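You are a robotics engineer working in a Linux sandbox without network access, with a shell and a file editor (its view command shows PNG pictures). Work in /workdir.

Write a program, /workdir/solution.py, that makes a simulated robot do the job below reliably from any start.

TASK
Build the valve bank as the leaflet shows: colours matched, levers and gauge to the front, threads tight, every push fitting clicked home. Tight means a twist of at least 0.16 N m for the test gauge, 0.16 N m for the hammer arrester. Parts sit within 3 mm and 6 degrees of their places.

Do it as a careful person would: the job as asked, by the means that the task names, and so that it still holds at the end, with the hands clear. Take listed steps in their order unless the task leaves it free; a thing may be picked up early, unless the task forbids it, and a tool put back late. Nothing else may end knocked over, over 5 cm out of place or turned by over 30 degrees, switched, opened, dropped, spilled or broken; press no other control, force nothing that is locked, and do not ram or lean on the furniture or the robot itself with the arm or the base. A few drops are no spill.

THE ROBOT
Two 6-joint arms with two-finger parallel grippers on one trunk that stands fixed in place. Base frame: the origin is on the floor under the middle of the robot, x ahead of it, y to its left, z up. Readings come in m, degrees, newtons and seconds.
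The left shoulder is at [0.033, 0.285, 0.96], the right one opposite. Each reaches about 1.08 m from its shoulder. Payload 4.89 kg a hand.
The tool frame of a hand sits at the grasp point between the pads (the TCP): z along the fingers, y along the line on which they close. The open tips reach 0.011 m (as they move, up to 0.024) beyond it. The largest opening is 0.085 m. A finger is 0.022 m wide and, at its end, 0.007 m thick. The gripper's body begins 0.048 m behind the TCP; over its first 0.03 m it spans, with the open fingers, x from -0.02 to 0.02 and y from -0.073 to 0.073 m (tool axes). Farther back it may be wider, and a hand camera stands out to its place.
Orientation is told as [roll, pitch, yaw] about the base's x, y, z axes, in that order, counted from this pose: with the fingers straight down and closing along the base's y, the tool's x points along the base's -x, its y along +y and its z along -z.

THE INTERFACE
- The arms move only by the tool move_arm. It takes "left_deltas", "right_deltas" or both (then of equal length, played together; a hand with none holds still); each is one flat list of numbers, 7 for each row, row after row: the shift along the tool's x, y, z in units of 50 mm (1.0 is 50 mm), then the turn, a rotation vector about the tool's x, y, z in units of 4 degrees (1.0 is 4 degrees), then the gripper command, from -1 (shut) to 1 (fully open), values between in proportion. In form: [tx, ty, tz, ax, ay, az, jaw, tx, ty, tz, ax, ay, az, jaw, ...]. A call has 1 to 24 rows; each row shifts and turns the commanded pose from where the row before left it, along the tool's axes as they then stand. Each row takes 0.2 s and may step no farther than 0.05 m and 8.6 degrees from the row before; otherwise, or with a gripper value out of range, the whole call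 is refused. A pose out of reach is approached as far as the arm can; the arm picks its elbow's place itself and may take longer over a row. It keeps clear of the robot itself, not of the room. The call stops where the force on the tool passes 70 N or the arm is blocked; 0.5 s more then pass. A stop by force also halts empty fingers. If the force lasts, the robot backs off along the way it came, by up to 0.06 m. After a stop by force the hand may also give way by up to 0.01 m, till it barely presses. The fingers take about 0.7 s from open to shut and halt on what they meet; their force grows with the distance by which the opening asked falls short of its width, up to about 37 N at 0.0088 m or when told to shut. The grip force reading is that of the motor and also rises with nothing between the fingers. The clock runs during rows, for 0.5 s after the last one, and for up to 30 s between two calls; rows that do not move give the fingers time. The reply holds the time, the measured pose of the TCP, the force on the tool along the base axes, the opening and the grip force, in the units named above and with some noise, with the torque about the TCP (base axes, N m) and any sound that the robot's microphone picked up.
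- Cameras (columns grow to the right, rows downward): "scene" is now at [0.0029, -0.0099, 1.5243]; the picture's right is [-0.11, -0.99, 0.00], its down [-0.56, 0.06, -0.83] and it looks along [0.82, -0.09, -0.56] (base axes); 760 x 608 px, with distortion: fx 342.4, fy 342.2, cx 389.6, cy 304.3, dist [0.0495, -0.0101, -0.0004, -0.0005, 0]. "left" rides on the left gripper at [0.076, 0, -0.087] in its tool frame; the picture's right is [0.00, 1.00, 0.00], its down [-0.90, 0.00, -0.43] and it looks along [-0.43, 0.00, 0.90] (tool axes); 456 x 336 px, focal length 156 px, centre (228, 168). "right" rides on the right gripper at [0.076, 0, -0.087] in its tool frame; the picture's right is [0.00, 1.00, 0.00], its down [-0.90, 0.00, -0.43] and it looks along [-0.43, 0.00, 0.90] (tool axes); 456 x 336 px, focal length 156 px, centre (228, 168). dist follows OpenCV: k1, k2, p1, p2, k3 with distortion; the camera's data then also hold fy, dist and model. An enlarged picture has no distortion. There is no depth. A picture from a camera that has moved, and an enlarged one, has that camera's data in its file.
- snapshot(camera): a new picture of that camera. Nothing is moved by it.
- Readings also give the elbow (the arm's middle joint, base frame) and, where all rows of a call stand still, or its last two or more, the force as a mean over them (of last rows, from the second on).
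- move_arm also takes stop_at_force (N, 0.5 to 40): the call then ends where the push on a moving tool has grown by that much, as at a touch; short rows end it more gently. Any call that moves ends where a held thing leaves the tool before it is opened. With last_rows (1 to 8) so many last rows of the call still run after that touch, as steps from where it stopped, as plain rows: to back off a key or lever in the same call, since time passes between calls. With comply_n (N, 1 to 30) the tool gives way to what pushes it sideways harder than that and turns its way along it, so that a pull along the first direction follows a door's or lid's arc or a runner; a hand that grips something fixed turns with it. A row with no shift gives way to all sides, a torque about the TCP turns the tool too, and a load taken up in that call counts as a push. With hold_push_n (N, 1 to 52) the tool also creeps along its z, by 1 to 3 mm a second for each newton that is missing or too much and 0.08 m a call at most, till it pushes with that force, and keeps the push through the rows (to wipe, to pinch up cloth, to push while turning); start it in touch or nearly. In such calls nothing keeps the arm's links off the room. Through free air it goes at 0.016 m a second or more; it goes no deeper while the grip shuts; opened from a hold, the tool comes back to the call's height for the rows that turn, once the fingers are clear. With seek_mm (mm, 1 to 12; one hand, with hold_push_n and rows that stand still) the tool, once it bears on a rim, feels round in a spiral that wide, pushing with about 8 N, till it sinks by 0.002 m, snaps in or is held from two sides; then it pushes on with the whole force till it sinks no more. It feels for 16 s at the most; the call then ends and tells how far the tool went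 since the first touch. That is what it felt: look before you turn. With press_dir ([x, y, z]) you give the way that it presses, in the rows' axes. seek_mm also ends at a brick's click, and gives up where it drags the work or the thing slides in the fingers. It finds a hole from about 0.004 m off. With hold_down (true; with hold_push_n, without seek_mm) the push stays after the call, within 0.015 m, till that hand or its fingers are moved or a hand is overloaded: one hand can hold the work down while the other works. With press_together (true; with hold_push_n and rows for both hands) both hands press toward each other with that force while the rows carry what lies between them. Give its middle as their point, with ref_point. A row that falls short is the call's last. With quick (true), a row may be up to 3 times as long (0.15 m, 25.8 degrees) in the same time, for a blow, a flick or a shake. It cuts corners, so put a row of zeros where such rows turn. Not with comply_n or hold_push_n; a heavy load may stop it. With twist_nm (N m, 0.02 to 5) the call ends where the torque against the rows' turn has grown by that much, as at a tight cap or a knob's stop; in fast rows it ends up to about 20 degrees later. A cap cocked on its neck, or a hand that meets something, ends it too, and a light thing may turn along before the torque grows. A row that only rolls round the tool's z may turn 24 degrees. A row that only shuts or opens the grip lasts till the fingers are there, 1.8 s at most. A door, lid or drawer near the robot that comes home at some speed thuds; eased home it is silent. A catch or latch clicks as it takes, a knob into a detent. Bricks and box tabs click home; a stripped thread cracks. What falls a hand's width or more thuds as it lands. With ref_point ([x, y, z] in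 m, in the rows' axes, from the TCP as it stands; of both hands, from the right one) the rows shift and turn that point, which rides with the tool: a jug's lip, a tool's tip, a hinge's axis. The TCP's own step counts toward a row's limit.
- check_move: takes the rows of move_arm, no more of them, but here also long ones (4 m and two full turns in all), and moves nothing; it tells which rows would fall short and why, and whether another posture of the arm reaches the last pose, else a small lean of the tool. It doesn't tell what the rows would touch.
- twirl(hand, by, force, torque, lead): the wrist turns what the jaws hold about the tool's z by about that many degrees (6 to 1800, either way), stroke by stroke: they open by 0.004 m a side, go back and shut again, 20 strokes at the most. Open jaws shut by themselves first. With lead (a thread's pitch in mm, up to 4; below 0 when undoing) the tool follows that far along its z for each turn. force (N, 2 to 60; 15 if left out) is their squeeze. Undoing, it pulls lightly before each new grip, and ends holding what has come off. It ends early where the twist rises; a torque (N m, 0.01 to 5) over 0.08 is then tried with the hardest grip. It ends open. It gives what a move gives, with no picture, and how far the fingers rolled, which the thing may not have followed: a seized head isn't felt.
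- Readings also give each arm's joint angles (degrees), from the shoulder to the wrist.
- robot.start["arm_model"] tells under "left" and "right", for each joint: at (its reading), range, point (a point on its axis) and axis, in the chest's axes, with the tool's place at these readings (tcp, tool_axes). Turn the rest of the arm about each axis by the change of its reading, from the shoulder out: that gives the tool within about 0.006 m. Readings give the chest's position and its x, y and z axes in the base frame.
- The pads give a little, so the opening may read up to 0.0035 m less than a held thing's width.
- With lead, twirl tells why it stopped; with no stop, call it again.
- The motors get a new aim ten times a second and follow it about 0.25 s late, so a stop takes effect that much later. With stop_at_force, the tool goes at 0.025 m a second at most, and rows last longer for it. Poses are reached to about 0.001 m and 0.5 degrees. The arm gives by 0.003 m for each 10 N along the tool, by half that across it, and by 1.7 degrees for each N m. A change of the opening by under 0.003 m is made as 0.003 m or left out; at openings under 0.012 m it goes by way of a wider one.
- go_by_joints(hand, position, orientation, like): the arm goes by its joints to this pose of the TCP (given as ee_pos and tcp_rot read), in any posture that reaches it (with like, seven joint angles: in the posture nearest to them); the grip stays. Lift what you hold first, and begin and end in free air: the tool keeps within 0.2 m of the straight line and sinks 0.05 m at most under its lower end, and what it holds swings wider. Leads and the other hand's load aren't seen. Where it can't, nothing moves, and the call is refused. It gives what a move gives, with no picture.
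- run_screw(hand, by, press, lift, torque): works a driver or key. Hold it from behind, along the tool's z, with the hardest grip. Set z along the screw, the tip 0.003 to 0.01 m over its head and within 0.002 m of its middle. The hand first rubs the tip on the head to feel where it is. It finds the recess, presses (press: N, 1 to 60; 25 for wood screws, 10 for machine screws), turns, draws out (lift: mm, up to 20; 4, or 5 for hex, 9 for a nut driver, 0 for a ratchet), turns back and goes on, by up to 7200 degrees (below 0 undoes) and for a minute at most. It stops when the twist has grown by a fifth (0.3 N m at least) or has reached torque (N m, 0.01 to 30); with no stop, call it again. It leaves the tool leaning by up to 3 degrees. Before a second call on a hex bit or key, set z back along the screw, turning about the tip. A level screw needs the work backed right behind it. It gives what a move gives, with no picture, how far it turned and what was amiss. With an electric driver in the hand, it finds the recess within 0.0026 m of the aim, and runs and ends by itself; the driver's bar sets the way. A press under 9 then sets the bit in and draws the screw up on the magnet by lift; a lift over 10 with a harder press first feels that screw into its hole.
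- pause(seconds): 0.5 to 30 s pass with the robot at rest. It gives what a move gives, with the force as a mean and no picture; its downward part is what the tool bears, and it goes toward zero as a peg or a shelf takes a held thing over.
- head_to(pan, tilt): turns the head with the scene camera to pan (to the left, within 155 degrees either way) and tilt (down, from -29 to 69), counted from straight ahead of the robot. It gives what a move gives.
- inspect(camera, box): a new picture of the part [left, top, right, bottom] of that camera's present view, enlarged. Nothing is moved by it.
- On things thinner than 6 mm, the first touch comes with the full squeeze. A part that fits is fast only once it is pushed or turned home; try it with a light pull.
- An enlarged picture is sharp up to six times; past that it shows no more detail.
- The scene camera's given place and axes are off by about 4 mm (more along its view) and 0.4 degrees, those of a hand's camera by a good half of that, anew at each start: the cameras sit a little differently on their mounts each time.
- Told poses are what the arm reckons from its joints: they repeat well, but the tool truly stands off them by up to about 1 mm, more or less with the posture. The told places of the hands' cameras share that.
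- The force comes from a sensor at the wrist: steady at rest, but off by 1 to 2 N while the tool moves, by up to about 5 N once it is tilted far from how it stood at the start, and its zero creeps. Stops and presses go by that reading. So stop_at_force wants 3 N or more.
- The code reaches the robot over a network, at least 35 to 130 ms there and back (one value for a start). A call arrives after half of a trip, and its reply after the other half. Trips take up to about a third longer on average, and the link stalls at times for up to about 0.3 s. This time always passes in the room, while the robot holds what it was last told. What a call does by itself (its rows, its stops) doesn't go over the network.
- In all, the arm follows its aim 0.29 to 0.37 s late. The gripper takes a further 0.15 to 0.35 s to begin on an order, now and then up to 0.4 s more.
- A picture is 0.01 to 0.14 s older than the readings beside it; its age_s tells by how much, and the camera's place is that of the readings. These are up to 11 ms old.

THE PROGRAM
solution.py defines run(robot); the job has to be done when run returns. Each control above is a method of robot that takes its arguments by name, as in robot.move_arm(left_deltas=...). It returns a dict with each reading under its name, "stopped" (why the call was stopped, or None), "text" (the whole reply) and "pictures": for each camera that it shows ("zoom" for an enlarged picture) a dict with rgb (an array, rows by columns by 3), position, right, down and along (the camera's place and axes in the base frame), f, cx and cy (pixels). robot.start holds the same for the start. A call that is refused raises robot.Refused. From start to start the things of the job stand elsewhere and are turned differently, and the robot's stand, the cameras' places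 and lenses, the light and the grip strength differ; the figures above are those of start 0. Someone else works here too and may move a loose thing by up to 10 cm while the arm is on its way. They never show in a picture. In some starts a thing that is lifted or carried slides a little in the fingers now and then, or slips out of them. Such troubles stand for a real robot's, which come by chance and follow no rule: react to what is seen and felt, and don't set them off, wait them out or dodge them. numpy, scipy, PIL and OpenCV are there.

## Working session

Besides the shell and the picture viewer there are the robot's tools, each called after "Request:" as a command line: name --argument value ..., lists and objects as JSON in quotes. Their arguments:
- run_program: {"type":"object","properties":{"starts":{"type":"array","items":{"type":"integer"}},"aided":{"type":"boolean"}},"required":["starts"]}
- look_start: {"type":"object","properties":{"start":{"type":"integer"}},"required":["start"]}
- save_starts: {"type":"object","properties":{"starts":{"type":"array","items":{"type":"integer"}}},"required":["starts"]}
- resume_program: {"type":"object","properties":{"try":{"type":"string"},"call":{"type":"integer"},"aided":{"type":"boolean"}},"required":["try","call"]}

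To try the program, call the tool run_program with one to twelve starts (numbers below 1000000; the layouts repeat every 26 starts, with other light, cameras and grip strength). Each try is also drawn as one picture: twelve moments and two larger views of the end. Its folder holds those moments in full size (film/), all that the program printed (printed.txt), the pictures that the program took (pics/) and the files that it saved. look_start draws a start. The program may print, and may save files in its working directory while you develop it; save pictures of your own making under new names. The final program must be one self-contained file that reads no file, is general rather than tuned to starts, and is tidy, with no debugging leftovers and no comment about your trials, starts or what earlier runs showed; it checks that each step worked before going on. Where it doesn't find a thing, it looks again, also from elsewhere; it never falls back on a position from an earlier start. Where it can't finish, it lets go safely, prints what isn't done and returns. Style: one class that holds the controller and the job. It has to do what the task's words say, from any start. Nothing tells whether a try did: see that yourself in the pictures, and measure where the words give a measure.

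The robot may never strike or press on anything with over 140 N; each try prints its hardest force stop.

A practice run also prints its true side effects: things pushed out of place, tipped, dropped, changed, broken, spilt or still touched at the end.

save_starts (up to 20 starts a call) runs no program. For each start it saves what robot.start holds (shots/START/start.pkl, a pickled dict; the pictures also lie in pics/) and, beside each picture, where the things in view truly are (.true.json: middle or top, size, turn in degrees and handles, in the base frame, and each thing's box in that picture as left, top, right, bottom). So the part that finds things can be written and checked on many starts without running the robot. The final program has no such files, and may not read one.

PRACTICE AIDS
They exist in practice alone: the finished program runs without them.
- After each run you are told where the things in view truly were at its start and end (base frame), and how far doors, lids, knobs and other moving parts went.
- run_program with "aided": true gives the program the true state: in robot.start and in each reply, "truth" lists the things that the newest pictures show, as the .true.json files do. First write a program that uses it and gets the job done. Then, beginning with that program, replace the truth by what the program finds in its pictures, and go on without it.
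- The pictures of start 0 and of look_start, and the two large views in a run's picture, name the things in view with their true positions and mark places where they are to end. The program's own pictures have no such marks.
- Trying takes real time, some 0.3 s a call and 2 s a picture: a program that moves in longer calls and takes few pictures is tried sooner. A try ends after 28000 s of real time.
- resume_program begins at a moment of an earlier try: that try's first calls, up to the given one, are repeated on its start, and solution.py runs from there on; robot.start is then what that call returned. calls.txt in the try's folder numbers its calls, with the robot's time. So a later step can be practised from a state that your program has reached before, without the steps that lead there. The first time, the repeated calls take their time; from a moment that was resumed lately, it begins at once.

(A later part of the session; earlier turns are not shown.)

Request:
run_program --starts '[3,6,106,109,111,113,114,115,116,117,118,119]'

```text
start 3: the program ran to its end; ended at 1249 s after 688 calls; force stops 0; side effects: none; picture: runs/027_start3/film.png
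truly, at the start (base frame, m): collet cover middle [0.88, -0.601, 0.747], turned -18.0 degrees; collet cover middle [0.923, -0.146, 0.747], turned 125.0 degrees; collet cover middle [0.66, -0.531, 0.747], turned -174.0 degrees; collet cover middle [0.65, -0.271, 0.747], turned -120.0 degrees; red handled valve middle [0.936, 0.178, 0.782], turned -91.0 degrees; red line tube middle [0.873, 0.279, 0.791], turned -91.0 degrees; end stop middle [1.003, -0.407, 0.753], turned 158.0 degrees; blue handled valve middle [0.743, 0.159, 0.759], turned -148.0 degrees; blue line tube middle [1.012, 0.276, 0.791], turned -91.0 degrees; end stop middle [0.705, -0.599, 0.753], turned 20.0 degrees; green handled valve middle [0.986, 0.155, 0.766], turned -159.0 degrees; green line tube middle [0.803, 0.28, 0.791], turned -91.0 degrees; end stop middle [0.941, -0.589, 0.753], turned -110.0 degrees; yellow handled valve middle [0.866, 0.179, 0.782], turned -91.0 degrees; yellow line tube middle [0.943, 0.277, 0.791], turned -91.0 degrees; end stop middle [0.863, -0.382, 0.753], turned 91.0 degrees
truly, at the end (base frame, m): collet cover middle [0.82, -0.2, 0.857], turned 27.0 degrees; collet cover middle [0.821, -0.08, 0.857], turned 123.0 degrees; collet cover middle [0.819, -0.02, 0.857], turned -115.0 degrees; collet cover middle [0.82, -0.14, 0.857], turned -97.0 degrees; red handled valve middle [0.815, -0.02, 0.822], turned -88.0 degrees; red line tube middle [0.82, -0.02, 0.87], turned -98.0 degrees; end stop middle [0.82, -0.14, 0.903], turned 179.0 degrees; blue handled valve middle [0.815, -0.08, 0.822], turned -90.0 degrees; blue line tube middle [0.82, -0.08, 0.87], turned -114.0 degrees; end stop middle [0.82, -0.08, 0.903], turned 65.0 degrees; green handled valve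 middle [0.815, -0.14, 0.822], turned -90.0 degrees; green line tube middle [0.82, -0.14, 0.87], turned -120.0 degrees; end stop middle [0.82, -0.2, 0.903], turned -94.0 degrees; yellow handled valve middle [0.815, -0.2, 0.822], turned -90.0 degrees; yellow line tube middle [0.82, -0.2, 0.87], turned -127.0 degrees; end stop middle [0.819, -0.02, 0.903], turned 114.0 degrees
Trying again, as the gauge slipped out of the fingers.
Trying again, as the red valve slipped out of the fingers.
The valve bank is built.
calls 688 clock 1248.5 real 1856

start 6: the program ran to its end; ended at 1142 s after 459 calls; force stops 0; side effects: mf arrester on the floor; picture: runs/027_start6/film.png
truly, at the start (base frame, m): collet cover middle [0.916, -0.237, 0.747], turned 48.0 degrees; collet cover middle [0.946, -0.562, 0.747], turned 2.0 degrees; collet cover middle [0.96, -0.389, 0.747], turned -102.0 degrees; collet cover middle [0.942, -0.014, 0.747], turned -48.0 degrees; red handled valve middle [0.932, 0.256, 0.782], turned -99.0 degrees; red line tube middle [0.884, 0.365, 0.791], turned -99.0 degrees; end stop middle [0.716, -0.093, 0.753], turned 127.0 degrees; blue handled valve middle [0.648, 0.213, 0.752], turned 8.0 degrees; blue line tube middle [1.023, 0.343, 0.791], turned -99.0 degrees; end stop middle [0.768, -0.442, 0.753], turned -51.0 degrees; green handled valve middle [0.971, 0.248, 0.766], turned 146.0 degrees; green line tube middle [0.815, 0.376, 0.791], turned -99.0 degrees; end stop middle [0.73, -0.579, 0.753], turned -48.0 degrees; yellow handled valve middle [0.843, 0.241, 0.766], turned -158.0 degrees; yellow line tube middle [0.953, 0.354, 0.791], turned -99.0 degrees; end stop middle [0.705, -0.196, 0.753], turned -155.0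 degrees
truly, at the end (base frame, m): collet cover middle [0.916, -0.237, 0.747], turned 48.0 degrees; collet cover middle [0.946, -0.562, 0.747], turned 2.0 degrees; collet cover middle [0.96, -0.389, 0.747], turned -102.0 degrees; collet cover middle [0.942, -0.014, 0.747], turned -48.0 degrees; red handled valve middle [0.932, 0.256, 0.782], turned -99.0 degrees; red line tube middle [0.884, 0.365, 0.791], turned -99.0 degrees; end stop middle [0.716, -0.093, 0.753], turned 127.0 degrees; blue handled valve middle [0.648, 0.213, 0.752], turned 8.0 degrees; blue line tube middle [1.023, 0.343, 0.791], turned -99.0 degrees; end stop middle [0.768, -0.442, 0.753], turned -51.0 degrees; green handled valve middle [0.971, 0.248, 0.766], turned 146.0 degrees; green line tube middle [0.815, 0.376, 0.791], turned -99.0 degrees; end stop middle [0.73, -0.579, 0.753], turned -48.0 degrees; yellow handled valve middle [0.843, 0.241, 0.766], turned -158.0 degrees; yellow line tube middle [0.953, 0.354, 0.791], turned -99.0 degrees; end stop middle [0.705, -0.196, 0.753], turned -155.0 degrees
Trying again, as the arrester slipped out of the fingers.
Trying again, as the arrester was not found.
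Trying again, as the arrester was not found.
Giving up, as the arrester was not found.
Not done: arrester, red valve, blue valve, green valve, yellow valve, red tube, blue tube, green tube, yellow tube, cover, cover, cover, cover, stop, stop, stop, stop.
calls 459 clock 1141.8 real 1414

start 106: the program ran to its end; ended at 1169 s after 665 calls; force stops 0; side effects: none; picture: runs/027_start106/film.png
truly, at the start (base frame, m): collet cover middle [0.705, -0.173, 0.747], turned -89.0 degrees; collet cover middle [0.772, -0.394, 0.747], turned -29.0 degrees; collet cover middle [0.75, -0.261, 0.747], turned -43.0 degrees; collet cover middle [0.748, -0.189, 0.747], turned -172.0 degrees; red handled valve middle [0.888, 0.421, 0.782], turned -82.0 degrees; red line tube middle [0.809, 0.511, 0.791], turned -82.0 degrees; end stop middle [0.924, -0.135, 0.753], turned -125.0 degrees; blue handled valve middle [0.749, 0.401, 0.782], turned -82.0 degrees; blue line tube middle [0.948, 0.531, 0.791], turned -82.0 degrees; end stop middle [0.964, -0.187, 0.753], turned 28.0 degrees; green handled valve middle [0.957, 0.432, 0.782], turned -82.0 degrees; green line tube middle [0.74, 0.501, 0.791], turned -82.0 degrees; end stop middle [0.942, 0.041, 0.753], turned -100.0 degrees; yellow handled valve middle [0.818, 0.411, 0.782], turned -82.0 degrees; yellow line tube middle [0.878, 0.521, 0.791], turned -82.0 degrees; end stop middle [0.708, -0.452, 0.753], turned -36.0 degrees
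truly, at the end (base frame, m): collet cover middle [0.821, 0.12, 0.857], turned -11.0 degrees; collet cover middle [0.821, 0.06, 0.857], turned 2.0 degrees; collet cover middle [0.82, 0.0, 0.857], turned 2.0 degrees; collet cover middle [0.82, 0.18, 0.857], turned -163.0 degrees; red handled valve middle [0.815, 0.18, 0.822], turned -92.0 degrees; red line tube middle [0.82, 0.18, 0.87], turned -119.0 degrees; end stop middle [0.82, 0.12, 0.903], turned -106.0 degrees; blue handled valve middle [0.815, 0.12, 0.822], turned -90.0 degrees; blue line tube middle [0.82, 0.12, 0.87], turned -106.0 degrees; end stop middle [0.82, 0.0, 0.903], turned 34.0 degrees; green handled valve middle [0.815, 0.06, 0.822], turned -91.0 degrees; green line tube middle [0.82, 0.06, 0.87], turned -121.0 degrees; end stop middle [0.82, 0.059, 0.903], turned -60.0 degrees; yellow handled valve middle [0.815, 0.0, 0.822], turned -90.0 degrees; yellow line tube middle [0.82, 0.0, 0.87], turned -107.0 degrees; end stop middle [0.82, 0.18, 0.903], turned 5.0 degrees
Trying again, as the cover is no longer where it was.
Trying again, as the cover slipped out of the fingers.
The valve bank is built.
calls 665 clock 1168.8 real 1694

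start 109: the program ran to its end; ended at 969 s after 379 calls; force stops 0; side effects: none; picture: runs/027_start109/film.png
truly, at the start (base frame, m): collet cover middle [0.718, -0.315, 0.747], turned 50.0 degrees; collet cover middle [0.727, 0.088, 0.747], turned -103.0 degrees; collet cover middle [0.91, -0.306, 0.747], turned 83.0 degrees; collet cover middle [0.666, -0.134, 0.747], turned -40.0 degrees; red handled valve middle [0.846, 0.359, 0.782], turned -102.0 degrees; red line tube middle [0.803, 0.47, 0.791], turned -102.0 degrees; end stop middle [0.896, -0.094, 0.753], turned -163.0 degrees; blue handled valve middle [0.664, 0.404, 0.755], turned 175.0 degrees; blue line tube middle [0.941, 0.441, 0.791], turned -102.0 degrees; end stop middle [0.747, -0.384, 0.753], turned 160.0 degrees; green handled valve middle [0.915, 0.345, 0.782], turned -102.0 degrees; green line tube middle [0.735, 0.484, 0.791], turned -102.0 degrees; end stop middle [0.68, -0.208, 0.753], turned -67.0 degrees; yellow handled valve middle [0.778, 0.373, 0.782], turned -102.0 degrees; yellow line tube middle [0.872, 0.456, 0.791], turned -102.0 degrees; end stop middle [0.73, -0.26, 0.753], turned 108.0 degrees
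truly, at the end (base frame, m): collet cover middle [0.718, -0.315, 0.747], turned 50.0 degrees; collet cover middle [0.727, 0.088, 0.747], turned -103.0 degrees; collet cover middle [0.91, -0.306, 0.747], turned 83.0 degrees; collet cover middle [0.666, -0.134, 0.747], turned -40.0 degrees; red handled valve middle [0.846, 0.359, 0.782], turned -102.0 degrees; red line tube middle [0.803, 0.47, 0.791], turned -102.0 degrees; end stop middle [0.896, -0.094, 0.753], turned -163.0 degrees; blue handled valve middle [0.664, 0.404, 0.755], turned 175.0 degrees; blue line tube middle [0.941, 0.441, 0.791], turned -102.0 degrees; end stop middle [0.747, -0.384, 0.753], turned 160.0 degrees; green handled valve middle [0.915, 0.345, 0.782], turned -102.0 degrees; green line tube middle [0.735, 0.484, 0.791], turned -102.0 degrees; end stop middle [0.68, -0.208, 0.753], turned -67.0 degrees; yellow handled valve middle [0.778, 0.373, 0.782], turned -102.0 degrees; yellow line tube middle [0.872, 0.456, 0.791], turned -102.0 degrees; end stop middle [0.73, -0.26, 0.753], turned 108.0 degrees
Trying again, as the gauge was not found.
Trying again, as the gauge was not found.
Giving up, as the gauge was not found.
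Not done: gauge, arrester, red valve, blue valve, green valve, yellow valve, red tube, blue tube, green tube, yellow tube, cover, cover, cover, cover, stop, stop, stop, stop.
calls 379 clock 969.1 real 1328

start 111: the program ran to its end; ended at 1102 s after 689 calls; force stops 0; side effects: none; picture: runs/027_start111/film.png
truly, at the start (base frame, m): collet cover middle [0.807, -0.522, 0.747], turned -172.0 degrees; collet cover middle [0.972, -0.281, 0.747], turned -106.0 degrees; collet cover middle [0.677, -0.247, 0.747], turned 15.0 degrees; collet cover middle [0.93, -0.092, 0.747], turned -21.0 degrees; red handled valve middle [0.845, 0.206, 0.782], turned -98.0 degrees; red line tube middle [0.794, 0.314, 0.791], turned -98.0 degrees; end stop middle [0.914, -0.302, 0.753], turned -24.0 degrees; blue handled valve middle [0.706, 0.225, 0.782], turned -98.0 degrees; blue line tube middle [0.933, 0.295, 0.791], turned -98.0 degrees; end stop middle [0.673, -0.189, 0.753], turned -93.0 degrees; green handled valve middle [0.914, 0.197, 0.782], turned -98.0 degrees; green line tube middle [0.725, 0.324, 0.791], turned -98.0 degrees; end stop middle [0.679, -0.142, 0.753], turned 132.0 degrees; yellow handled valve middle [0.754, 0.192, 0.766], turned -156.0 degrees; yellow line tube middle [0.864, 0.305, 0.791], turned -98.0 degrees; end stop middle [1.0, -0.365, 0.753], turned -147.0 degrees
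truly, at the end (base frame, m): collet cover middle [0.82, 0.03, 0.857], turned -135.0 degrees; collet cover middle [0.82, -0.09, 0.857], turned -64.0 degrees; collet cover middle [0.82, -0.03, 0.857], turned 50.0 degrees; collet cover middle [0.82, -0.151, 0.857], turned -45.0 degrees; red handled valve middle [0.815, 0.03, 0.822], turned -90.0 degrees; red line tube middle [0.82, 0.03, 0.87], turned -120.0 degrees; end stop middle [0.82, -0.09, 0.903], turned -15.0 degrees; blue handled valve middle [0.815, -0.03, 0.822], turned -89.0 degrees; blue line tube middle [0.82, -0.03, 0.87], turned -128.0 degrees; end stop middle [0.82, -0.15, 0.903], turned -82.0 degrees; green handled valve middle [0.815, -0.09, 0.822], turned -90.0 degrees; green line tube middle [0.82, -0.09, 0.87], turned -138.0 degrees; end stop middle [0.82, -0.03, 0.903], turned 89.0 degrees; yellow handled valve middle [0.815, -0.15, 0.822], turned -90.0 degrees; yellow line tube middle [0.82, -0.15, 0.87], turned -132.0 degrees; end stop middle [0.82, 0.03, 0.903], turned -133.0 degrees
Trying again, as the fingers met something at the gauge.
The valve bank is built.
calls 689 clock 1102.4 real 1684

start 113: the program ran to its end; ended at 1163 s after 675 calls; force stops 0; side effects: none; picture: runs/027_start113/film.png
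truly, at the start (base frame, m): collet cover middle [0.776, -0.311, 0.747], turned -70.0 degrees; collet cover middle [0.678, 0.001, 0.747], turned 6.0 degrees; collet cover middle [0.727, -0.389, 0.747], turned 65.0 degrees; collet cover middle [0.799, -0.449, 0.747], turned 90.0 degrees; red handled valve middle [0.906, 0.307, 0.782], turned -9.0 degrees; red line tube middle [0.869, 0.408, 0.791], turned -101.0 degrees; end stop middle [0.729, -0.458, 0.753], turned -63.0 degrees; blue handled valve middle [0.777, 0.324, 0.782], turned -101.0 degrees; blue line tube middle [1.007, 0.382, 0.791], turned -101.0 degrees; end stop middle [0.926, -0.218, 0.753], turned 90.0 degrees; green handled valve middle [0.964, 0.303, 0.766], turned 137.0 degrees; green line tube middle [0.8, 0.421, 0.791], turned -101.0 degrees; end stop middle [0.666, -0.132, 0.753], turned 172.0 degrees; yellow handled valve middle [0.845, 0.311, 0.782], turned -101.0 degrees; yellow line tube middle [0.938, 0.395, 0.791], turned -101.0 degrees; end stop middle [0.961, -0.26, 0.753], turned 87.0 degrees
truly, at the end (base frame, m): collet cover middle [0.821, -0.1, 0.857], turned -47.0 degrees; collet cover middle [0.821, 0.08, 0.857], turned -1.0 degrees; collet cover middle [0.821, 0.02, 0.857], turned 123.0 degrees; collet cover middle [0.821, -0.04, 0.857], turned 152.0 degrees; red handled valve middle [0.815, 0.08, 0.822], turned -89.0 degrees; red line tube middle [0.82, 0.08, 0.87], turned -130.0 degrees; end stop middle [0.821, -0.04, 0.903], turned -35.0 degrees; blue handled valve middle [0.815, 0.02, 0.822], turned -91.0 degrees; blue line tube middle [0.82, 0.02, 0.87], turned -113.0 degrees; end stop middle [0.821, -0.1, 0.903], turned 98.0 degrees; green handled valve middle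 [0.815, -0.04, 0.822], turned -89.0 degrees; green line tube middle [0.82, -0.04, 0.87], turned -144.0 degrees; end stop middle [0.82, 0.08, 0.903], turned -163.0 degrees; yellow handled valve middle [0.815, -0.1, 0.822], turned -90.0 degrees; yellow line tube middle [0.82, -0.1, 0.87], turned -141.0 degrees; end stop middle [0.821, 0.02, 0.903], turned 111.0 degrees
Trying again, as the cover is no longer where it was.
Trying again, as the stop landed on the rim of its seat.
The valve bank is built.
calls 675 clock 1163.4 real 1769

start 114: the program ran to its end; ended at 1217 s after 677 calls; force stops 0; side effects: none; picture: runs/027_start114/film.png
truly, at the start (base frame, m): collet cover middle [0.716, -0.21, 0.747], turned 70.0 degrees; collet cover middle [0.695, -0.419, 0.747], turned 55.0 degrees; collet cover middle [0.899, -0.279, 0.747], turned 137.0 degrees; collet cover middle [0.682, -0.358, 0.747], turned -147.0 degrees; red handled valve middle [0.915, 0.162, 0.782], turned -91.0 degrees; red line tube middle [0.851, 0.262, 0.791], turned -91.0 degrees; end stop middle [0.75, -0.549, 0.753], turned -68.0 degrees; blue handled valve middle [0.745, 0.166, 0.766], turned 61.0 degrees; blue line tube middle [0.991, 0.261, 0.791], turned -91.0 degrees; end stop middle [0.81, -0.6, 0.753], turned -38.0 degrees; green handled valve middle [0.985, 0.161, 0.782], turned -91.0 degrees; green line tube middle [0.781, 0.263, 0.791], turned -91.0 degrees; end stop middle [0.769, -0.36, 0.753], turned -146.0 degrees; yellow handled valve middle [0.836, 0.157, 0.782], turned 115.0 degrees; yellow line tube middle [0.921, 0.262, 0.791], turned -91.0 degrees; end stop middle [0.689, -0.27, 0.753], turned 47.0 degrees
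truly, at the end (base frame, m): collet cover middle [0.821, -0.14, 0.857], turned 100.0 degrees; collet cover middle [0.821, -0.08, 0.857], turned 116.0 degrees; collet cover middle [0.82, -0.2, 0.857], turned -146.0 degrees; collet cover middle [0.82, -0.02, 0.857], turned -90.0 degrees; red handled valve middle [0.815, -0.02, 0.822], turned -90.0 degrees; red line tube middle [0.82, -0.02, 0.87], turned -122.0 degrees; end stop middle [0.82, -0.14, 0.903], turned -27.0 degrees; blue handled valve middle [0.815, -0.08, 0.822], turned -89.0 degrees; blue line tube middle [0.82, -0.08, 0.87], turned -114.0 degrees; end stop middle [0.82, -0.08, 0.903], turned 2.0 degrees; green handled valve middle [0.815, -0.14, 0.822], turned -90.0 degrees; green line tube middle [0.82, -0.14, 0.87], turned -111.0 degrees; end stop middle [0.82, -0.02, 0.903], turned -121.0 degrees; yellow handled valve middle [0.815, -0.2, 0.822], turned -89.0 degrees; yellow line tube middle [0.82, -0.2, 0.87], turned -126.0 degrees; end stop middle [0.82, -0.2, 0.903], turned 44.0 degrees
Trying again, as the cover slipped out of the fingers.
The valve bank is built.
calls 677 clock 1217.0 real 1823

start 115: the program ran to its end; ended at 1723 s after 917 calls; force stops 0; side effects: none; picture: runs/027_start115/film.png
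truly, at the start (base frame, m): collet cover middle [0.799, -0.335, 0.747], turned -8.0 degrees; collet cover middle [0.667, -0.525, 0.747], turned 93.0 degrees; collet cover middle [0.739, -0.328, 0.747], turned -45.0 degrees; collet cover middle [0.924, -0.113, 0.747], turned -54.0 degrees; red handled valve middle [0.9, 0.308, 0.782], turned -85.0 degrees; red line tube middle [0.827, 0.402, 0.791], turned -85.0 degrees; end stop middle [0.997, -0.322, 0.753], turned 114.0 degrees; blue handled valve middle [0.755, 0.27, 0.766], turned 8.0 degrees; blue line tube middle [0.967, 0.414, 0.791], turned -85.0 degrees; end stop middle [0.724, -0.031, 0.753], turned 56.0 degrees; green handled valve middle [0.97, 0.314, 0.782], turned -85.0 degrees; green line tube middle [0.758, 0.396, 0.791], turned -85.0 degrees; end stop middle [0.947, -0.443, 0.753], turned -163.0 degrees; yellow handled valve middle [0.831, 0.302, 0.782], turned -85.0 degrees; yellow line tube middle [0.897, 0.408, 0.791], turned -85.0 degrees; end stop middle [0.665, -0.082, 0.753], turned -178.0 degrees
truly, at the end (base frame, m): collet cover middle [0.821, -0.1, 0.857], turned 20.0 degrees; collet cover middle [0.82, 0.021, 0.857], turned 163.0 degrees; collet cover middle [0.82, 0.08, 0.857], turned 27.0 degrees; collet cover middle [0.82, -0.04, 0.857], turned -75.0 degrees; red handled valve middle [0.815, 0.08, 0.822], turned -90.0 degrees; red line tube middle [0.82, 0.08, 0.87], turned -109.0 degrees; end stop middle [1.173, -0.359, 0.753], turned 81.0 degrees; blue handled valve middle [0.815, 0.02, 0.822], turned -91.0 degrees; blue line tube middle [0.82, 0.02, 0.87], turned -107.0 degrees; end stop middle [0.82, -0.04, 0.903], turned 53.0 degrees; green handled valve middle [0.815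, -0.04, 0.822], turned -89.0 degrees; green line tube middle [0.82, -0.04, 0.87], turned -117.0 degrees; end stop middle [0.82, 0.02, 0.903], turned -146.0 degrees; yellow handled valve middle [0.815, -0.1, 0.822], turned -90.0 degrees; yellow line tube middle [0.82, -0.1, 0.87], turned -118.0 degrees; end stop middle [0.82, 0.08, 0.903], turned -157.0 degrees
Trying again, as the gauge slipped out of the fingers.
Trying again, as the stop is no longer where it was.
Trying again, as the stop slipped out of the fingers.
Trying again, as the stop can't be picked up.
Trying again, as the stop can't be picked up.
Giving up, as the stop could not be fitted.
Not done: stop.
calls 917 clock 1722.8 real 2190

start 116: the program ran to its end; ended at 2507 s after 1350 calls; force stops 0; side effects: none; picture: runs/027_start116/film.png
truly, at the start (base frame, m): collet cover middle [0.94, -0.013, 0.747], turned -8.0 degrees; collet cover middle [0.721, -0.126, 0.747], turned 33.0 degrees; collet cover middle [0.969, -0.207, 0.747], turned -3.0 degrees; collet cover middle [0.677, 0.013, 0.747], turned 50.0 degrees; red handled valve middle [0.857, 0.253, 0.782], turned -96.0 degrees; red line tube middle [0.803, 0.359, 0.791], turned -96.0 degrees; end stop middle [0.658, -0.119, 0.753], turned 125.0 degrees; blue handled valve middle [0.701, 0.291, 0.766], turned 103.0 degrees; blue line tube middle [0.942, 0.345, 0.791], turned -96.0 degrees; end stop middle [0.67, -0.239, 0.753], turned -44.0 degrees; green handled valve middle [0.927, 0.246, 0.782], turned -96.0 degrees; green line tube middle [0.733, 0.366, 0.791], turned -96.0 degrees; end stop middle [0.777, -0.375, 0.753], turned 0.0 degrees; yellow handled valve middle [0.788, 0.26, 0.782], turned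 -96.0 degrees; yellow line tube middle [0.872, 0.352, 0.791], turned -96.0 degrees; end stop middle [0.951, -0.418, 0.753], turned -133.0 degrees
truly, at the end (base frame, m): collet cover middle [0.821, 0.02, 0.857], turned 107.0 degrees; collet cover middle [0.82, -0.04, 0.857], turned 49.0 degrees; collet cover middle [0.82, 0.08, 0.857], turned 39.0 degrees; red handled valve middle [0.815, 0.08, 0.822], turned -91.0 degrees; red line tube middle [0.82, 0.08, 0.87], turned -178.0 degrees; end stop middle [0.658, -0.119, 0.753], turned 125.0 degrees; blue handled valve middle [0.815, 0.02, 0.822], turned -92.0 degrees; blue line tube middle [0.82, 0.02, 0.87], turned -108.0 degrees; end stop middle [0.67, -0.239, 0.753], turned -44.0 degrees; green handled valve middle [0.815, -0.04, 0.822], turned -89.0 degrees; green line tube middle [0.82, -0.04, 0.87], turned -139.0 degrees; end stop middle [0.777, -0.375, 0.753], turned 0.0 degrees; yellow handled valve middle [0.815, -0.1, 0.822], turned -90.0 degrees; yellow line tube middle [0.82, -0.1, 0.87], turned -136.0 degrees; end stop middle [0.951, -0.418, 0.753], turned -133.0 degrees; test gauge middle [0.82, 0.152, 0.822], turned -91.0 degrees
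Trying again, as the blue valve slipped out of the fingers.
Trying again, as the red tube slipped out of the fingers.
Trying again, as the red tube can't be picked up.
Trying again, as the red tube can't be picked up.
Trying again, as the cover slipped out of the fingers.
Trying again, as the cover slipped out of the fingers.
Trying again, as the cover was not found.
Trying again, as the cover was not found.
Giving up, as the cover was not found.
Not done: cover, stop, stop, stop, stop.
calls 1350 clock 2507.2 real 3686

start 117: the program ran to its end; ended at 1260 s after 727 calls; force stops 0; side effects: none; picture: runs/027_start117/film.png
truly, at the start (base frame, m): collet cover middle [0.666, -0.121, 0.747], turned 22.0 degrees; collet cover middle [0.667, -0.227, 0.747], turned 81.0 degrees; collet cover middle [0.73, -0.257, 0.747], turned -102.0 degrees; collet cover middle [0.892, -0.5, 0.747], turned -33.0 degrees; red handled valve middle [0.916, 0.379, 0.766], turned -73.0 degrees; red line tube middle [0.881, 0.467, 0.791], turned -105.0 degrees; end stop middle [0.909, -0.066, 0.753], turned 71.0 degrees; blue handled valve middle [0.633, 0.326, 0.752], turned -104.0 degrees; blue line tube middle [1.016, 0.43, 0.791], turned -105.0 degrees; end stop middle [0.752, -0.321, 0.753], turned 157.0 degrees; green handled valve middle [0.984, 0.335, 0.782], turned -105.0 degrees; green line tube middle [0.814, 0.486, 0.791], turned -105.0 degrees; end stop middle [0.791, -0.385, 0.753], turned -33.0 degrees; yellow handled valve middle [0.85, 0.372, 0.782], turned -105.0 degrees; yellow line tube middle [0.949, 0.449, 0.791], turned -105.0 degrees; end stop middle [0.696, -0.514, 0.753], turned 57.0 degrees
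truly, at the end (base frame, m): collet cover middle [0.82, 0.13, 0.857], turned 27.0 degrees; collet cover middle [0.821, -0.05, 0.857], turned 101.0 degrees; collet cover middle [0.82, 0.01, 0.857], turned -52.0 degrees; collet cover middle [0.821, 0.07, 0.857], turned 48.0 degrees; red handled valve middle [0.815, 0.13, 0.822], turned -90.0 degrees; red line tube middle [0.82, 0.13, 0.87], turned -140.0 degrees; end stop middle [0.82, 0.01, 0.903], turned 19.0 degrees; blue handled valve middle [0.815, 0.07, 0.822], turned -91.0 degrees; blue line tube middle [0.82, 0.07, 0.87], turned -116.0 degrees; end stop middle [0.82, -0.05, 0.903], turned -177.0 degrees; green handled valve middle [0.815, 0.01, 0.822], turned -89.0 degrees; green line tube middle [0.82, 0.01, 0.87], turned -137.0 degrees; end stop middle [0.82, 0.13, 0.903], turned 6.0 degrees; yellow handled valve middle [0.815, -0.05, 0.822], turned -90.0 degrees; yellow line tube middle [0.82, -0.05, 0.87], turned -143.0 degrees; end stop middle [0.82, 0.07, 0.903], turned 114.0 degrees
Trying again, as the green valve slipped out of the fingers.
The valve bank is built.
calls 727 clock 1259.5 real 1855

start 118: the program ran to its end; ended at 1146 s after 676 calls; force stops 0; side effects: none; picture: runs/027_start118/film.png
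truly, at the start (base frame, m): collet cover middle [0.976, -0.348, 0.747], turned 88.0 degrees; collet cover middle [0.939, -0.227, 0.747], turned 85.0 degrees; collet cover middle [0.806, -0.58, 0.747], turned 16.0 degrees; collet cover middle [0.732, -0.508, 0.747], turned 47.0 degrees; red handled valve middle [0.855, 0.22, 0.782], turned -82.0 degrees; red line tube middle [0.778, 0.311, 0.791], turned -82.0 degrees; end stop middle [0.795, -0.424, 0.753], turned -165.0 degrees; blue handled valve middle [0.663, 0.19, 0.752], turned 7.0 degrees; blue line tube middle [0.917, 0.329, 0.791], turned -82.0 degrees; end stop middle [0.908, -0.29, 0.753], turned 15.0 degrees; green handled valve middle [0.925, 0.23, 0.782], turned -82.0 degrees; green line tube middle [0.709, 0.301, 0.791], turned -82.0 degrees; end stop middle [1.051, -0.345, 0.753], turned 113.0 degrees; yellow handled valve middle [0.786, 0.211, 0.782], turned -82.0 degrees; yellow line tube middle [0.847, 0.32, 0.791], turned -82.0 degrees; end stop middle [0.928, -0.604, 0.753], turned -153.0 degrees
truly, at the end (base frame, m): collet cover middle [0.82, -0.081, 0.857], turned 134.0 degrees; collet cover middle [0.82, -0.141, 0.857], turned 76.0 degrees; collet cover middle [0.82, -0.02, 0.857], turned 80.0 degrees; collet cover middle [0.82, -0.2, 0.857], turned 93.0 degrees; red handled valve middle [0.815, -0.02, 0.822], turned -89.0 degrees; red line tube middle [0.82, -0.02, 0.87], turned -109.0 degrees; end stop middle [0.82, -0.08, 0.903], turned -142.0 degrees; blue handled valve middle [0.815, -0.08, 0.822], turned -90.0 degrees; blue line tube middle [0.82, -0.08, 0.87], turned -108.0 degrees; end stop middle [0.82, -0.14, 0.903], turned -5.0 degrees; green handled valve middle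 [0.815, -0.14, 0.822], turned -90.0 degrees; green line tube middle [0.82, -0.14, 0.87], turned -114.0 degrees; end stop middle [0.821, -0.2, 0.903], turned 114.0 degrees; yellow handled valve middle [0.815, -0.2, 0.822], turned -90.0 degrees; yellow line tube middle [0.82, -0.2, 0.87], turned -122.0 degrees; end stop middle [0.82, -0.02, 0.903], turned -130.0 degrees
Trying again, as the fingers did not shut properly on the stop.
The valve bank is built.
calls 676 clock 1146.3 real 1674

start 119: the program ran to its end; ended at 1395 s after 767 calls; force stops 0; side effects: none; picture: runs/027_start119/film.png
truly, at the start (base frame, m): collet cover middle [0.719, -0.155, 0.747], turned -70.0 degrees; collet cover middle [1.06, -0.084, 0.747], turned -141.0 degrees; collet cover middle [0.736, -0.502, 0.747], turned -169.0 degrees; collet cover middle [0.651, -0.256, 0.747], turned 40.0 degrees; red handled valve middle [0.793, 0.349, 0.767], turned -24.0 degrees; red line tube middle [0.753, 0.446, 0.791], turned -92.0 degrees; end stop middle [0.794, -0.488, 0.753], turned 15.0 degrees; blue handled valve middle [0.656, 0.372, 0.766], turned 121.0 degrees; blue line tube middle [0.893, 0.441, 0.791], turned -92.0 degrees; end stop middle [0.708, -0.283, 0.753], turned -167.0 degrees; green handled valve middle [0.864, 0.339, 0.766], turned -51.0 degrees; green line tube middle [0.683, 0.449, 0.791], turned -92.0 degrees; end stop middle [0.734, -0.339, 0.753], turned 93.0 degrees; yellow handled valve middle [0.745, 0.346, 0.782], turned -92.0 degrees; yellow line tube middle [0.823, 0.444, 0.791], turned -92.0 degrees; end stop middle [0.97, -0.414, 0.753], turned 126.0 degrees
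truly, at the end (base frame, m): collet cover middle [0.82, 0.131, 0.857], turned -57.0 degrees; collet cover middle [1.06, -0.084, 0.747], turned -141.0 degrees; collet cover middle [0.819, 0.01, 0.857], turned -101.0 degrees; collet cover middle [0.821, 0.07, 0.857], turned 29.0 degrees; red handled valve middle [0.815, 0.13, 0.822], turned -91.0 degrees; red line tube middle [0.82, 0.13, 0.87], turned -117.0 degrees; end stop middle [0.794, -0.488, 0.753], turned 15.0 degrees; blue handled valve middle [0.815, 0.07, 0.822], turned -91.0 degrees; blue line tube middle [0.821, 0.07, 0.87], turned -123.0 degrees; end stop middle [0.708, -0.283, 0.753], turned -167.0 degrees; green handled valve middle [0.815, 0.01, 0.822], turned -92.0 degrees; green line tube middle [0.82, 0.01, 0.87], turned -125.0 degrees; end stop middle [0.734, -0.339, 0.753], turned 93.0 degrees; yellow handled valve middle [0.815, -0.05, 0.822], turned -89.0 degrees; yellow line tube middle [0.821, -0.05, 0.87], turned -140.0 degrees; end stop middle [0.97, -0.414, 0.753], turned 126.0 degrees
Trying again, as the cover can't be picked up.
Trying again, as the cover can't be picked up.
Giving up, as the cover could not be fitted.
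Not done: cover, stop, stop, stop, stop.
calls 767 clock 1394.9 real 1917
```

```bash
cd /workdir/runs; for s in 3 6 106 114 115 116 117; do echo "== $s"; grep -n -B7 -A1 "left the tool" 027_start$s/log.txt | grep -v "register\|settled\| shut " | cut -c1-170; done
```

```text
== 3
8-[  22   53.9]    pick <right w50 c0.2 lean1 roll70 op68> gauge@[758, -471, 765]t89 tr1.24
9-[  24   61.8]      pre 0.89 d[ 0.24 -0.45 -0.41] r[-0.15  0.07  0.02]
12-[  27   67.5]      took d[-0.22 -0.43  0.69] r[ 0.1  -0.24 -0.01] w 0.0483 g 45.2 F [-0.38  0.03  0.21]
13-[  28   69.2]  plan (0s) [<right w50 c0.0>, <left w20 c9.3>]
14-[  28   69.2]  hand_over <left w20 c9.3>
15:[  29   69.2]    !! stopped in row 5 (right hand): the held thing left the tool; the commanded pose is now the measured one | heard None
16-[  30   73.1]    TROUBLE the gauge slipped out of the fingers
--
182-[ 208  435.7]    pick <left w25 c0.2 lean8 roll-12 op43> red valve@[937, 178, 782]t0 tr1.15
183-[ 210  447.5]      pre 0.70 d[-0.03  0.04 -0.1 ] r[ 0.04 -0.09 -0.83]
186-[ 215  455.5]      took d[-0.3   0.15  0.28] r[-0.04 -0.03 -0.13] w 0.0245 g 46.3 F [-0.38 -1.32  0.66]
187-[ 216  457.3]  plan (0s) [<left w25 c0.1>]
188-[ 216  457.3]  mount <left w25 c0.1 lean8 roll3 op43> red valve@[816, -19, 822]t0
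189:[ 217  457.3]    !! stopped in row 5 (left hand): the held thing left the tool; the commanded pose is now the measured one | heard None
190-[ 218  461.2]    TROUBLE the red valve slipped out of the fingers
== 6
96-[ 127  267.2]  hand_over <left w27 c9.5>
97-[ 132  280.3]    held 0.61 0.61 0.59 tool axes: d[ 1.69  0.1  -0.36] r[-0.02 -1.36 -0.07] w 0.0269
100-[ 137  288.3]    took d[ 0.25 -0.05  0.06] r[-0.24  0.11  0.14] w 0.026 g 37.4 F [-2.39  4.45  3.43]
101-[ 139  291.1]  plan (0s) [<left w27 c0.0>, <right w27 c9.1>]
102-[ 139  291.1]  hand_over <right w27 c9.1>
103:[ 142  297.6]    !! stopped in row 16 (left hand): the held thing left the tool; the commanded pose is now the measured one | heard thud
104-[ 143  301.4]    !! None | heard thud
== 106
504-[ 482  846.1]    pick <right w25 c0.1 lean8 roll-1 op43> cover@[705, -172, 746]t0 tr1.48
505-[ 484  852.3]      pre 0.89 d[0.36 0.26 0.17] r[-0.11  0.11  0.33]
508-[ 489  860.1]      took d[-0.22 -0.21 -0.03] r[ 0.   -0.08 -0.12] w 0.0245 g 37.7 F [-0.12 -0.08  0.58]
509-[ 490  861.9]  plan (0s) [<right w25 c1.0>]
510-[ 490  861.9]  mount <right w25 c0.1 lean8 roll-10 op43> cover@[820, 0, 857]t0
511:[ 491  861.9]    !! stopped in row 10 (right hand): the held thing left the tool; the commanded pose is now the measured one | heard thud
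512-[ 492  866.8]    TROUBLE the cover slipped out of the fingers
== 114
444-[ 458  840.2]    pick <right w25 c0.4 lean7 roll122 op43> cover@[900, -279, 747]t1 tr1.38
445-[ 460  847.1]      pre 0.83 d[-0.29 -0.15  0.18] r[-0.04  0.09  0.08]
448-[ 464  853.4]      took d[0.25 0.36 0.34] r[ 0.07 -0.17  0.2 ] w 0.024 g 45.9 F [0.48 0.72 0.76]
449-[ 465  855.1]  plan (0s) [<right w25 c1.0>]
450-[ 465  855.1]  mount <right w25 c0.1 lean8 roll-27 op43> cover@[819, -20, 857]t0
451:[ 466  855.1]    !! stopped in row 6 (right hand): the held thing left the tool; the commanded pose is now the measured one | heard thud
452-[ 467  859.5]    TROUBLE the cover slipped out of the fingers
== 115
6-[  22   54.3]      found (4s of 2) [cover@[924, -112, 747]t0 tr1.46, gauge@[876, -107, 752]t89 tr1.35]
7-[  22   54.3]    plan (1s) [<right w50 c2.5>, <left w20 c11.8>]
8-[  22   54.3]    pick <right w50 c1.1 lean5 roll67 op57> gauge@[876, -107, 752]t89 tr1.35
9-[  24   65.1]      pre 0.85 d[ 0.06 -0.06 -0.58] r[ 0.07 -0.09  0.21]
12-[  27   71.0]      took d[0.12 0.56 0.7 ] r[-0.12  0.18  0.07] w 0.05 g 46.8 F [0.61 0.08 1.6 ]
13:[  28   71.0]      !! stopped in row 5 (right hand): the held thing left the tool; the commanded pose is now the measured one | heard None
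14-[  29   74.7]      TROUBLE the gauge slipped out of the fingers
--
656-[ 639 1142.1]    pick <right w25 c0.3 lean16 roll-4 op43> stop@[997, -321, 753]t0 tr1.13
657-[ 641 1146.7]      pre 0.91 d[ 0.24 -0.16 -0.18] r[-0.08  0.1  -0.04]
660-[ 644 1152.4]      took d[ 0.55  0.16 -0.21] r[-0.03  0.12  0.09] w 0.0248 g 46.4 F [-0.63  0.8  -1.4 ]
661-[ 645 1154.2]  plan (0s) [<right w25 c0.5>]
662-[ 645 1154.2]  mount <right w25 c0.2 lean16 roll-1 op43> stop@[820, -100, 903]t0
663:[ 646 1154.2]    !! stopped in row 6 (right hand): the held thing left the tool; the commanded pose is now the measured one | heard thud
664-[ 647 1158.2]    TROUBLE the stop slipped out of the fingers
== 116
307-[ 321  542.1]      found (1s of 1) [blue valve@[701, 291, 765]t90 tr1.36]
308-[ 321  542.1]    plan (0s) [<left w25 c1.6>, <right w25 c10.9>]
309-[ 321  542.1]    pick <left w25 c0.1 lean6 roll11 op43> blue valve@[701, 291, 765]t90 tr1.36
310-[ 323  547.3]      pre 0.88 d[ 0.16  0.07 -0.27] r[ 0.15 -0.21 -0.04]
313-[ 327  552.9]      took d[-0.04 -0.03  0.28] r[ 0.06 -0.11 -0.01] w 0.0245 g 43.6 F [ 0.31 -0.01  0.44]
314:[ 328  552.9]      !! stopped in row 5 (left hand): the held thing left the tool; the commanded pose is now the measured one | heard None
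315-[ 329  556.4]      TROUBLE the blue valve slipped out of the fingers
--
364-[ 385  650.6]    pick <left w16 c0.0 lean0 roll3 op34> red tube@[803, 359, 791]t0 tr1.10
365-[ 387  653.6]      pre 0.95 d[ 0.41 -0.08  0.11] r[-0.04  0.02 -0.04]
368-[ 391  659.1]      took d[ 0.09 -0.11  0.35] r[ 0.13  0.29 -0.15] w 0.0155 g 44.0 F [0.4  0.15 0.24]
369-[ 392  660.8]  plan (0s) [<left w16 c0.0>]
370-[ 392  660.8]  mount <left w16 c0.0 lean0 roll-0 op34> red tube@[820, 80, 869]t0
371:[ 393  660.8]    !! stopped in row 11 (left hand): the held thing left the tool; the commanded pose is now the measured one | heard None
372-[ 394  665.4]    TROUBLE the red tube slipped out of the fingers
--
720-[ 658 1119.7]    pick <left w25 c0.1 lean8 roll3 op43> cover@[721, -126, 748]t0 tr1.50
721-[ 661 1133.3]      pre 0.82 d[ 0.92 -0.55 -0.17] r[0.14 0.34 0.04]
724-[ 666 1140.5]      took d[ 0.2  -0.4  -0.23] r[-0.29 -0.06 -0.17] w 0.0248 g 43.9 F [0.26 0.19 0.65]
725-[ 667 1142.2]  plan (0s) [<left w25 c1.0>]
726-[ 667 1142.2]  mount <left w25 c0.1 lean8 roll-27 op43> cover@[820, 20, 857]t0
727:[ 668 1142.2]    !! stopped in row 4 (left hand): the held thing left the tool; the commanded pose is now the measured one | heard None
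728-[ 669 1145.9]    TROUBLE the cover slipped out of the fingers
--
763-[ 707 1215.3]    pick <right w25 c0.1 lean8 roll-5 op43> cover@[681, 110, 747]t0 tr1.39
764-[ 710 1226.6]      pre 0.90 d[-0.69  0.61  0.03] r[0.01 0.01 0.23]
767-[ 713 1231.5]      took d[ 0.09 -0.26 -0.08] r[-0.05 -0.15  0.27] w 0.0245 g 43.8 F [-0.25 -0.97  0.12]
768-[ 714 1233.1]  plan (0s) [<right w25 c1.0>]
769-[ 714 1233.1]  mount <right w25 c0.1 lean8 roll-17 op43> cover@[820, -100, 857]t0
770:[ 715 1233.1]    !! stopped in row 11 (right hand): the held thing left the tool; the commanded pose is now the measured one | heard thud
771-[ 716 1235.8]    !! None | heard thud
== 117
191-[ 210  393.1]    pick <left w25 c0.2 lean16 roll-0 op43> green valve@[985, 335, 782]t0 tr1.21
192-[ 212  398.5]      pre 0.79 d[ 0.09 -0.11 -0.22] r[-0.13 -0.02  0.14]
195-[ 216  405.2]      took d[-0.48  0.62  0.47] r[-0.05  0.16 -0.08] w 0.0245 g 38.7 F [-0.22 -0.46  0.06]
196-[ 217  406.9]  plan (0s) [<left w25 c0.3>]
197-[ 217  406.9]  mount <left w25 c0.3 lean16 roll40 op43> green valve@[816, 10, 822]t0
198:[ 218  406.9]    !! stopped in row 9 (left hand): the held thing left the tool; the commanded pose is now the measured one | heard thud
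199-[ 219  411.3]    TROUBLE the green valve slipped out of the fingers
```

View /workdir/runs/027_start6/film.png

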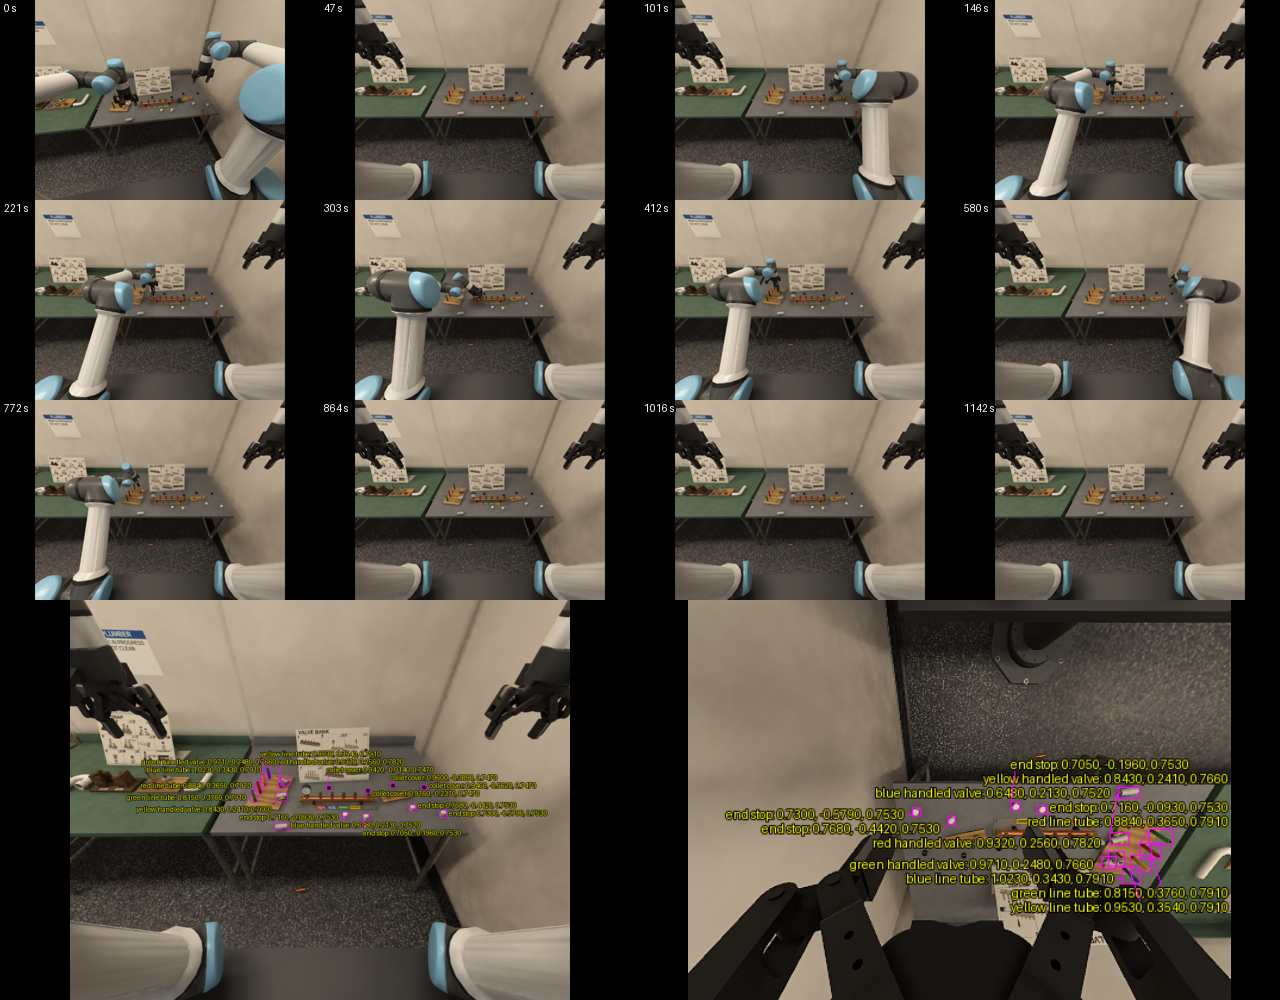

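```bash
cd /workdir/runs; for s in 3 106 114 115 116 117; do echo "== $s"; grep -A14 "slipped out" 027_start$s/log.txt | grep "TROUBLE\|found\|plan\|pick\|^--" | cut -c1-190; done; for d in 027*; do echo $d $(grep -c " hand_over" $d/log.txt) $(grep " pick \| mount " $d/log.txt | wc -l); done
```

```text
== 3
[  30   73.1]    TROUBLE the gauge slipped out of the fingers
[  37   78.2]      found (1s of 1) [gauge@[757, -481, 762]t90 tr0.83]
[  41   89.8]        found (2s of 1) [gauge@[757, -479, 771]t73 tr1.23]
[  45   98.0]      found (2s of 1) [gauge@[757, -479, 771]t73 tr1.21]
[  45   98.0]    plan (0s) [<right w50 c0.3>, <left w20 c9.6>]
[  45   98.0]    pick <right w50 c0.3 lean17 roll-27 op68> gauge@[757, -479, 771]t73 tr1.21
[  51  110.3]  plan (0s) [<right w50 c0.0>, <left w20 c9.3>]
--
[ 218  461.2]    TROUBLE the red valve slipped out of the fingers
[ 222  468.7]      found (3s of 2) [yellow valve@[867, 179, 782]t0 tr1.05]
[ 222  468.7]    plan (0s) [<left w25 c1.5>]
[ 222  468.7]    pick <left w25 c0.5 lean24 roll-12 op43> yellow valve@[867, 179, 782]t0 tr1.05
[ 228  482.8]  plan (0s) [<left w25 c1.0>]
== 106
[ 492  866.8]    TROUBLE the cover slipped out of the fingers
[ 499  872.1]      found (0s of 1) [cover@[647, -102, 747]t0 tr1.63]
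[ 503  883.9]        found (0s of 1) [cover@[646, -102, 746]t0 tr1.48]
[ 507  891.7]      found (0s of 1) [cover@[715, -312, 743]t1 tr1.18]
[ 511  899.2]      found (0s of 1) [cover@[646, -102, 747]t0 tr1.48]
[ 511  899.2]    plan (2s) [<left w25 c2.2>]
[ 511  899.2]    pick <left w25 c0.0 lean0 roll7 op43> cover@[646, -102, 747]t0 tr1.48
== 114
[ 467  859.5]    TROUBLE the cover slipped out of the fingers
[ 474  865.3]      found (0s of 1) [cover@[920, -240, 747]t0 tr1.32]
[ 478  877.7]        found (1s of 1) [cover@[919, -241, 747]t0 tr1.39]
[ 482  887.0]      found (1s of 2) [cover@[694, -419, 747]t1 tr1.19, cover@[682, -358, 747]t1 tr1.10]
[ 482  887.0]    plan (1s) [<right w25 c1.9>]
[ 482  887.0]    pick <right w25 c0.1 lean7 roll4 op43> cover@[694, -419, 747]t1 tr1.19
[ 488  900.1]  plan (0s) [<right w25 c1.0>]
== 115
[  29   74.7]      TROUBLE the gauge slipped out of the fingers
[  36   81.0]      found (1s of 1) [gauge@[875, -100, 750]t90 tr1.07]
[  40   93.3]        found (4s of 2) [cover@[924, -112, 746]t1 tr1.47, gauge@[873, -99, 752]t89 tr1.37]
[  44  104.0]      found (4s of 2) [cover@[924, -112, 746]t0 tr1.45, gauge@[873, -99, 752]t89 tr1.37]
[  44  104.0]    plan (1s) [<right w50 c2.6>, <left w20 c12.7>]
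[  44  104.0]    pick <right w50 c0.2 lean12 roll-34 op57> gauge@[873, -99, 752]t89 tr1.37
[  50  119.8]  plan (0s) [<right w50 c0.0>, <left w20 c10.2>]
--
[ 647 1158.2]    TROUBLE the stop slipped out of the fingers
[ 654 1164.0]      found (0s of 1) [stop@[988, -473, 753]t0 tr1.37]
[ 658 1177.3]        found (1s of 2) [stop@[989, -473, 753]t0 tr1.15]
[ 662 1186.3]      found (1s of 2) [stop@[989, -473, 753]t0 tr1.17]
[ 662 1186.3]    plan (0s) [<right w25 c0.8>]
[ 662 1186.3]    pick <right w25 c0.2 lean16 roll-5 op43> stop@[989, -473, 753]t0 tr1.17
[ 668 1198.3]  plan (0s) [<right w25 c0.5>]
== 116
[ 329  556.4]      TROUBLE the blue valve slipped out of the fingers
[ 336  561.5]      found (0s of 1) [blue valve@[689, 285, 766]t90 tr1.37]
[ 340  571.6]        found (2s of 1) [blue valve@[688, 284, 765]t90 tr1.38]
[ 344  579.2]      found (1s of 1) [blue valve@[689, 284, 766]t90 tr1.38]
[ 344  579.2]    plan (0s) [<left w25 c1.4>, <right w25 c10.5>]
[ 344  579.2]    pick <left w25 c0.4 lean20 roll43 op43> blue valve@[689, 284, 766]t90 tr1.38
[ 350  592.2]  plan (0s) [<left w25 c0.0>, <right w25 c9.1>]
--
[ 394  665.4]    TROUBLE the red tube slipped out of the fingers
[ 398  673.1]      found (1s of 3) [yellow tube@[873, 352, 792]t0 tr1.20, blue tube@[943, 345, 791]t0 tr1.15]
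[ 398  673.1]    plan (0s) [<left w16 c0.1>]
[ 398  673.1]    pick <left w16 c0.1 lean8 roll-6 op34> blue tube@[943, 345, 791]t0 tr1.15
[ 404  683.1]  plan (0s) [<left w16 c0.1>]
--
[ 669 1145.9]    TROUBLE the cover slipped out of the fingers
[ 676 1151.8]      found (0s of 1) [cover@[750, -131, 747]t0 tr1.56]
[ 680 1163.7]        found (1s of 1) [cover@[750, -131, 747]t0 tr1.44]
[ 684 1173.7]      found (0s of 1) [cover@[969, -207, 747]t0 tr1.39]
[ 684 1173.7]    plan (1s) [<right w25 c2.7>]
[ 684 1173.7]    pick <right w25 c0.2 lean16 roll-3 op43> cover@[969, -207, 747]t0 tr1.39
[ 690 1185.2]  plan (0s) [<right w25 c1.4>]
--
[ 716 1237.9]    TROUBLE the cover slipped out of the fingers
[ 723 1242.8]      found (0s of 1) []
[ 727 1254.1]        found (1s of 1) [cover@[753, -94, 751]t65 tr0.82]
[ 731 1262.7]      found (1s of 2) [cover@[750, -131, 747]t0 tr1.37]
[ 731 1262.7]    plan (2s) [<right w25 c4.8>]
[ 731 1262.7]    pick <right w25 c0.1 lean8 roll-36 op43> cover@[750, -131, 747]t0 tr1.37
[ 737 1274.8]  plan (0s) [<right w25 c1.1>]
== 117
[ 219  411.3]    TROUBLE the green valve slipped out of the fingers
[ 223  417.7]      found (5s of 3) [red valve@[916, 379, 766]t90 tr1.26, yellow valve@[850, 372, 782]t0 tr1.13]
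[ 223  417.7]    plan (0s) [<left w25 c0.3>]
[ 223  417.7]    pick <left w25 c0.2 lean8 roll-41 op43> yellow valve@[850, 372, 782]t0 tr1.13
[ 229  431.6]  plan (0s) [<left w25 c0.2>]
027_start106 2 40
027_start109 0 0
027_start111 4 37
027_start113 5 38
027_start114 4 39
027_start115 4 38
027_start116 5 34
027_start117 5 41
027_start118 4 38
027_start119 6 26
027_start3 7 39
027_start6 3 3
```

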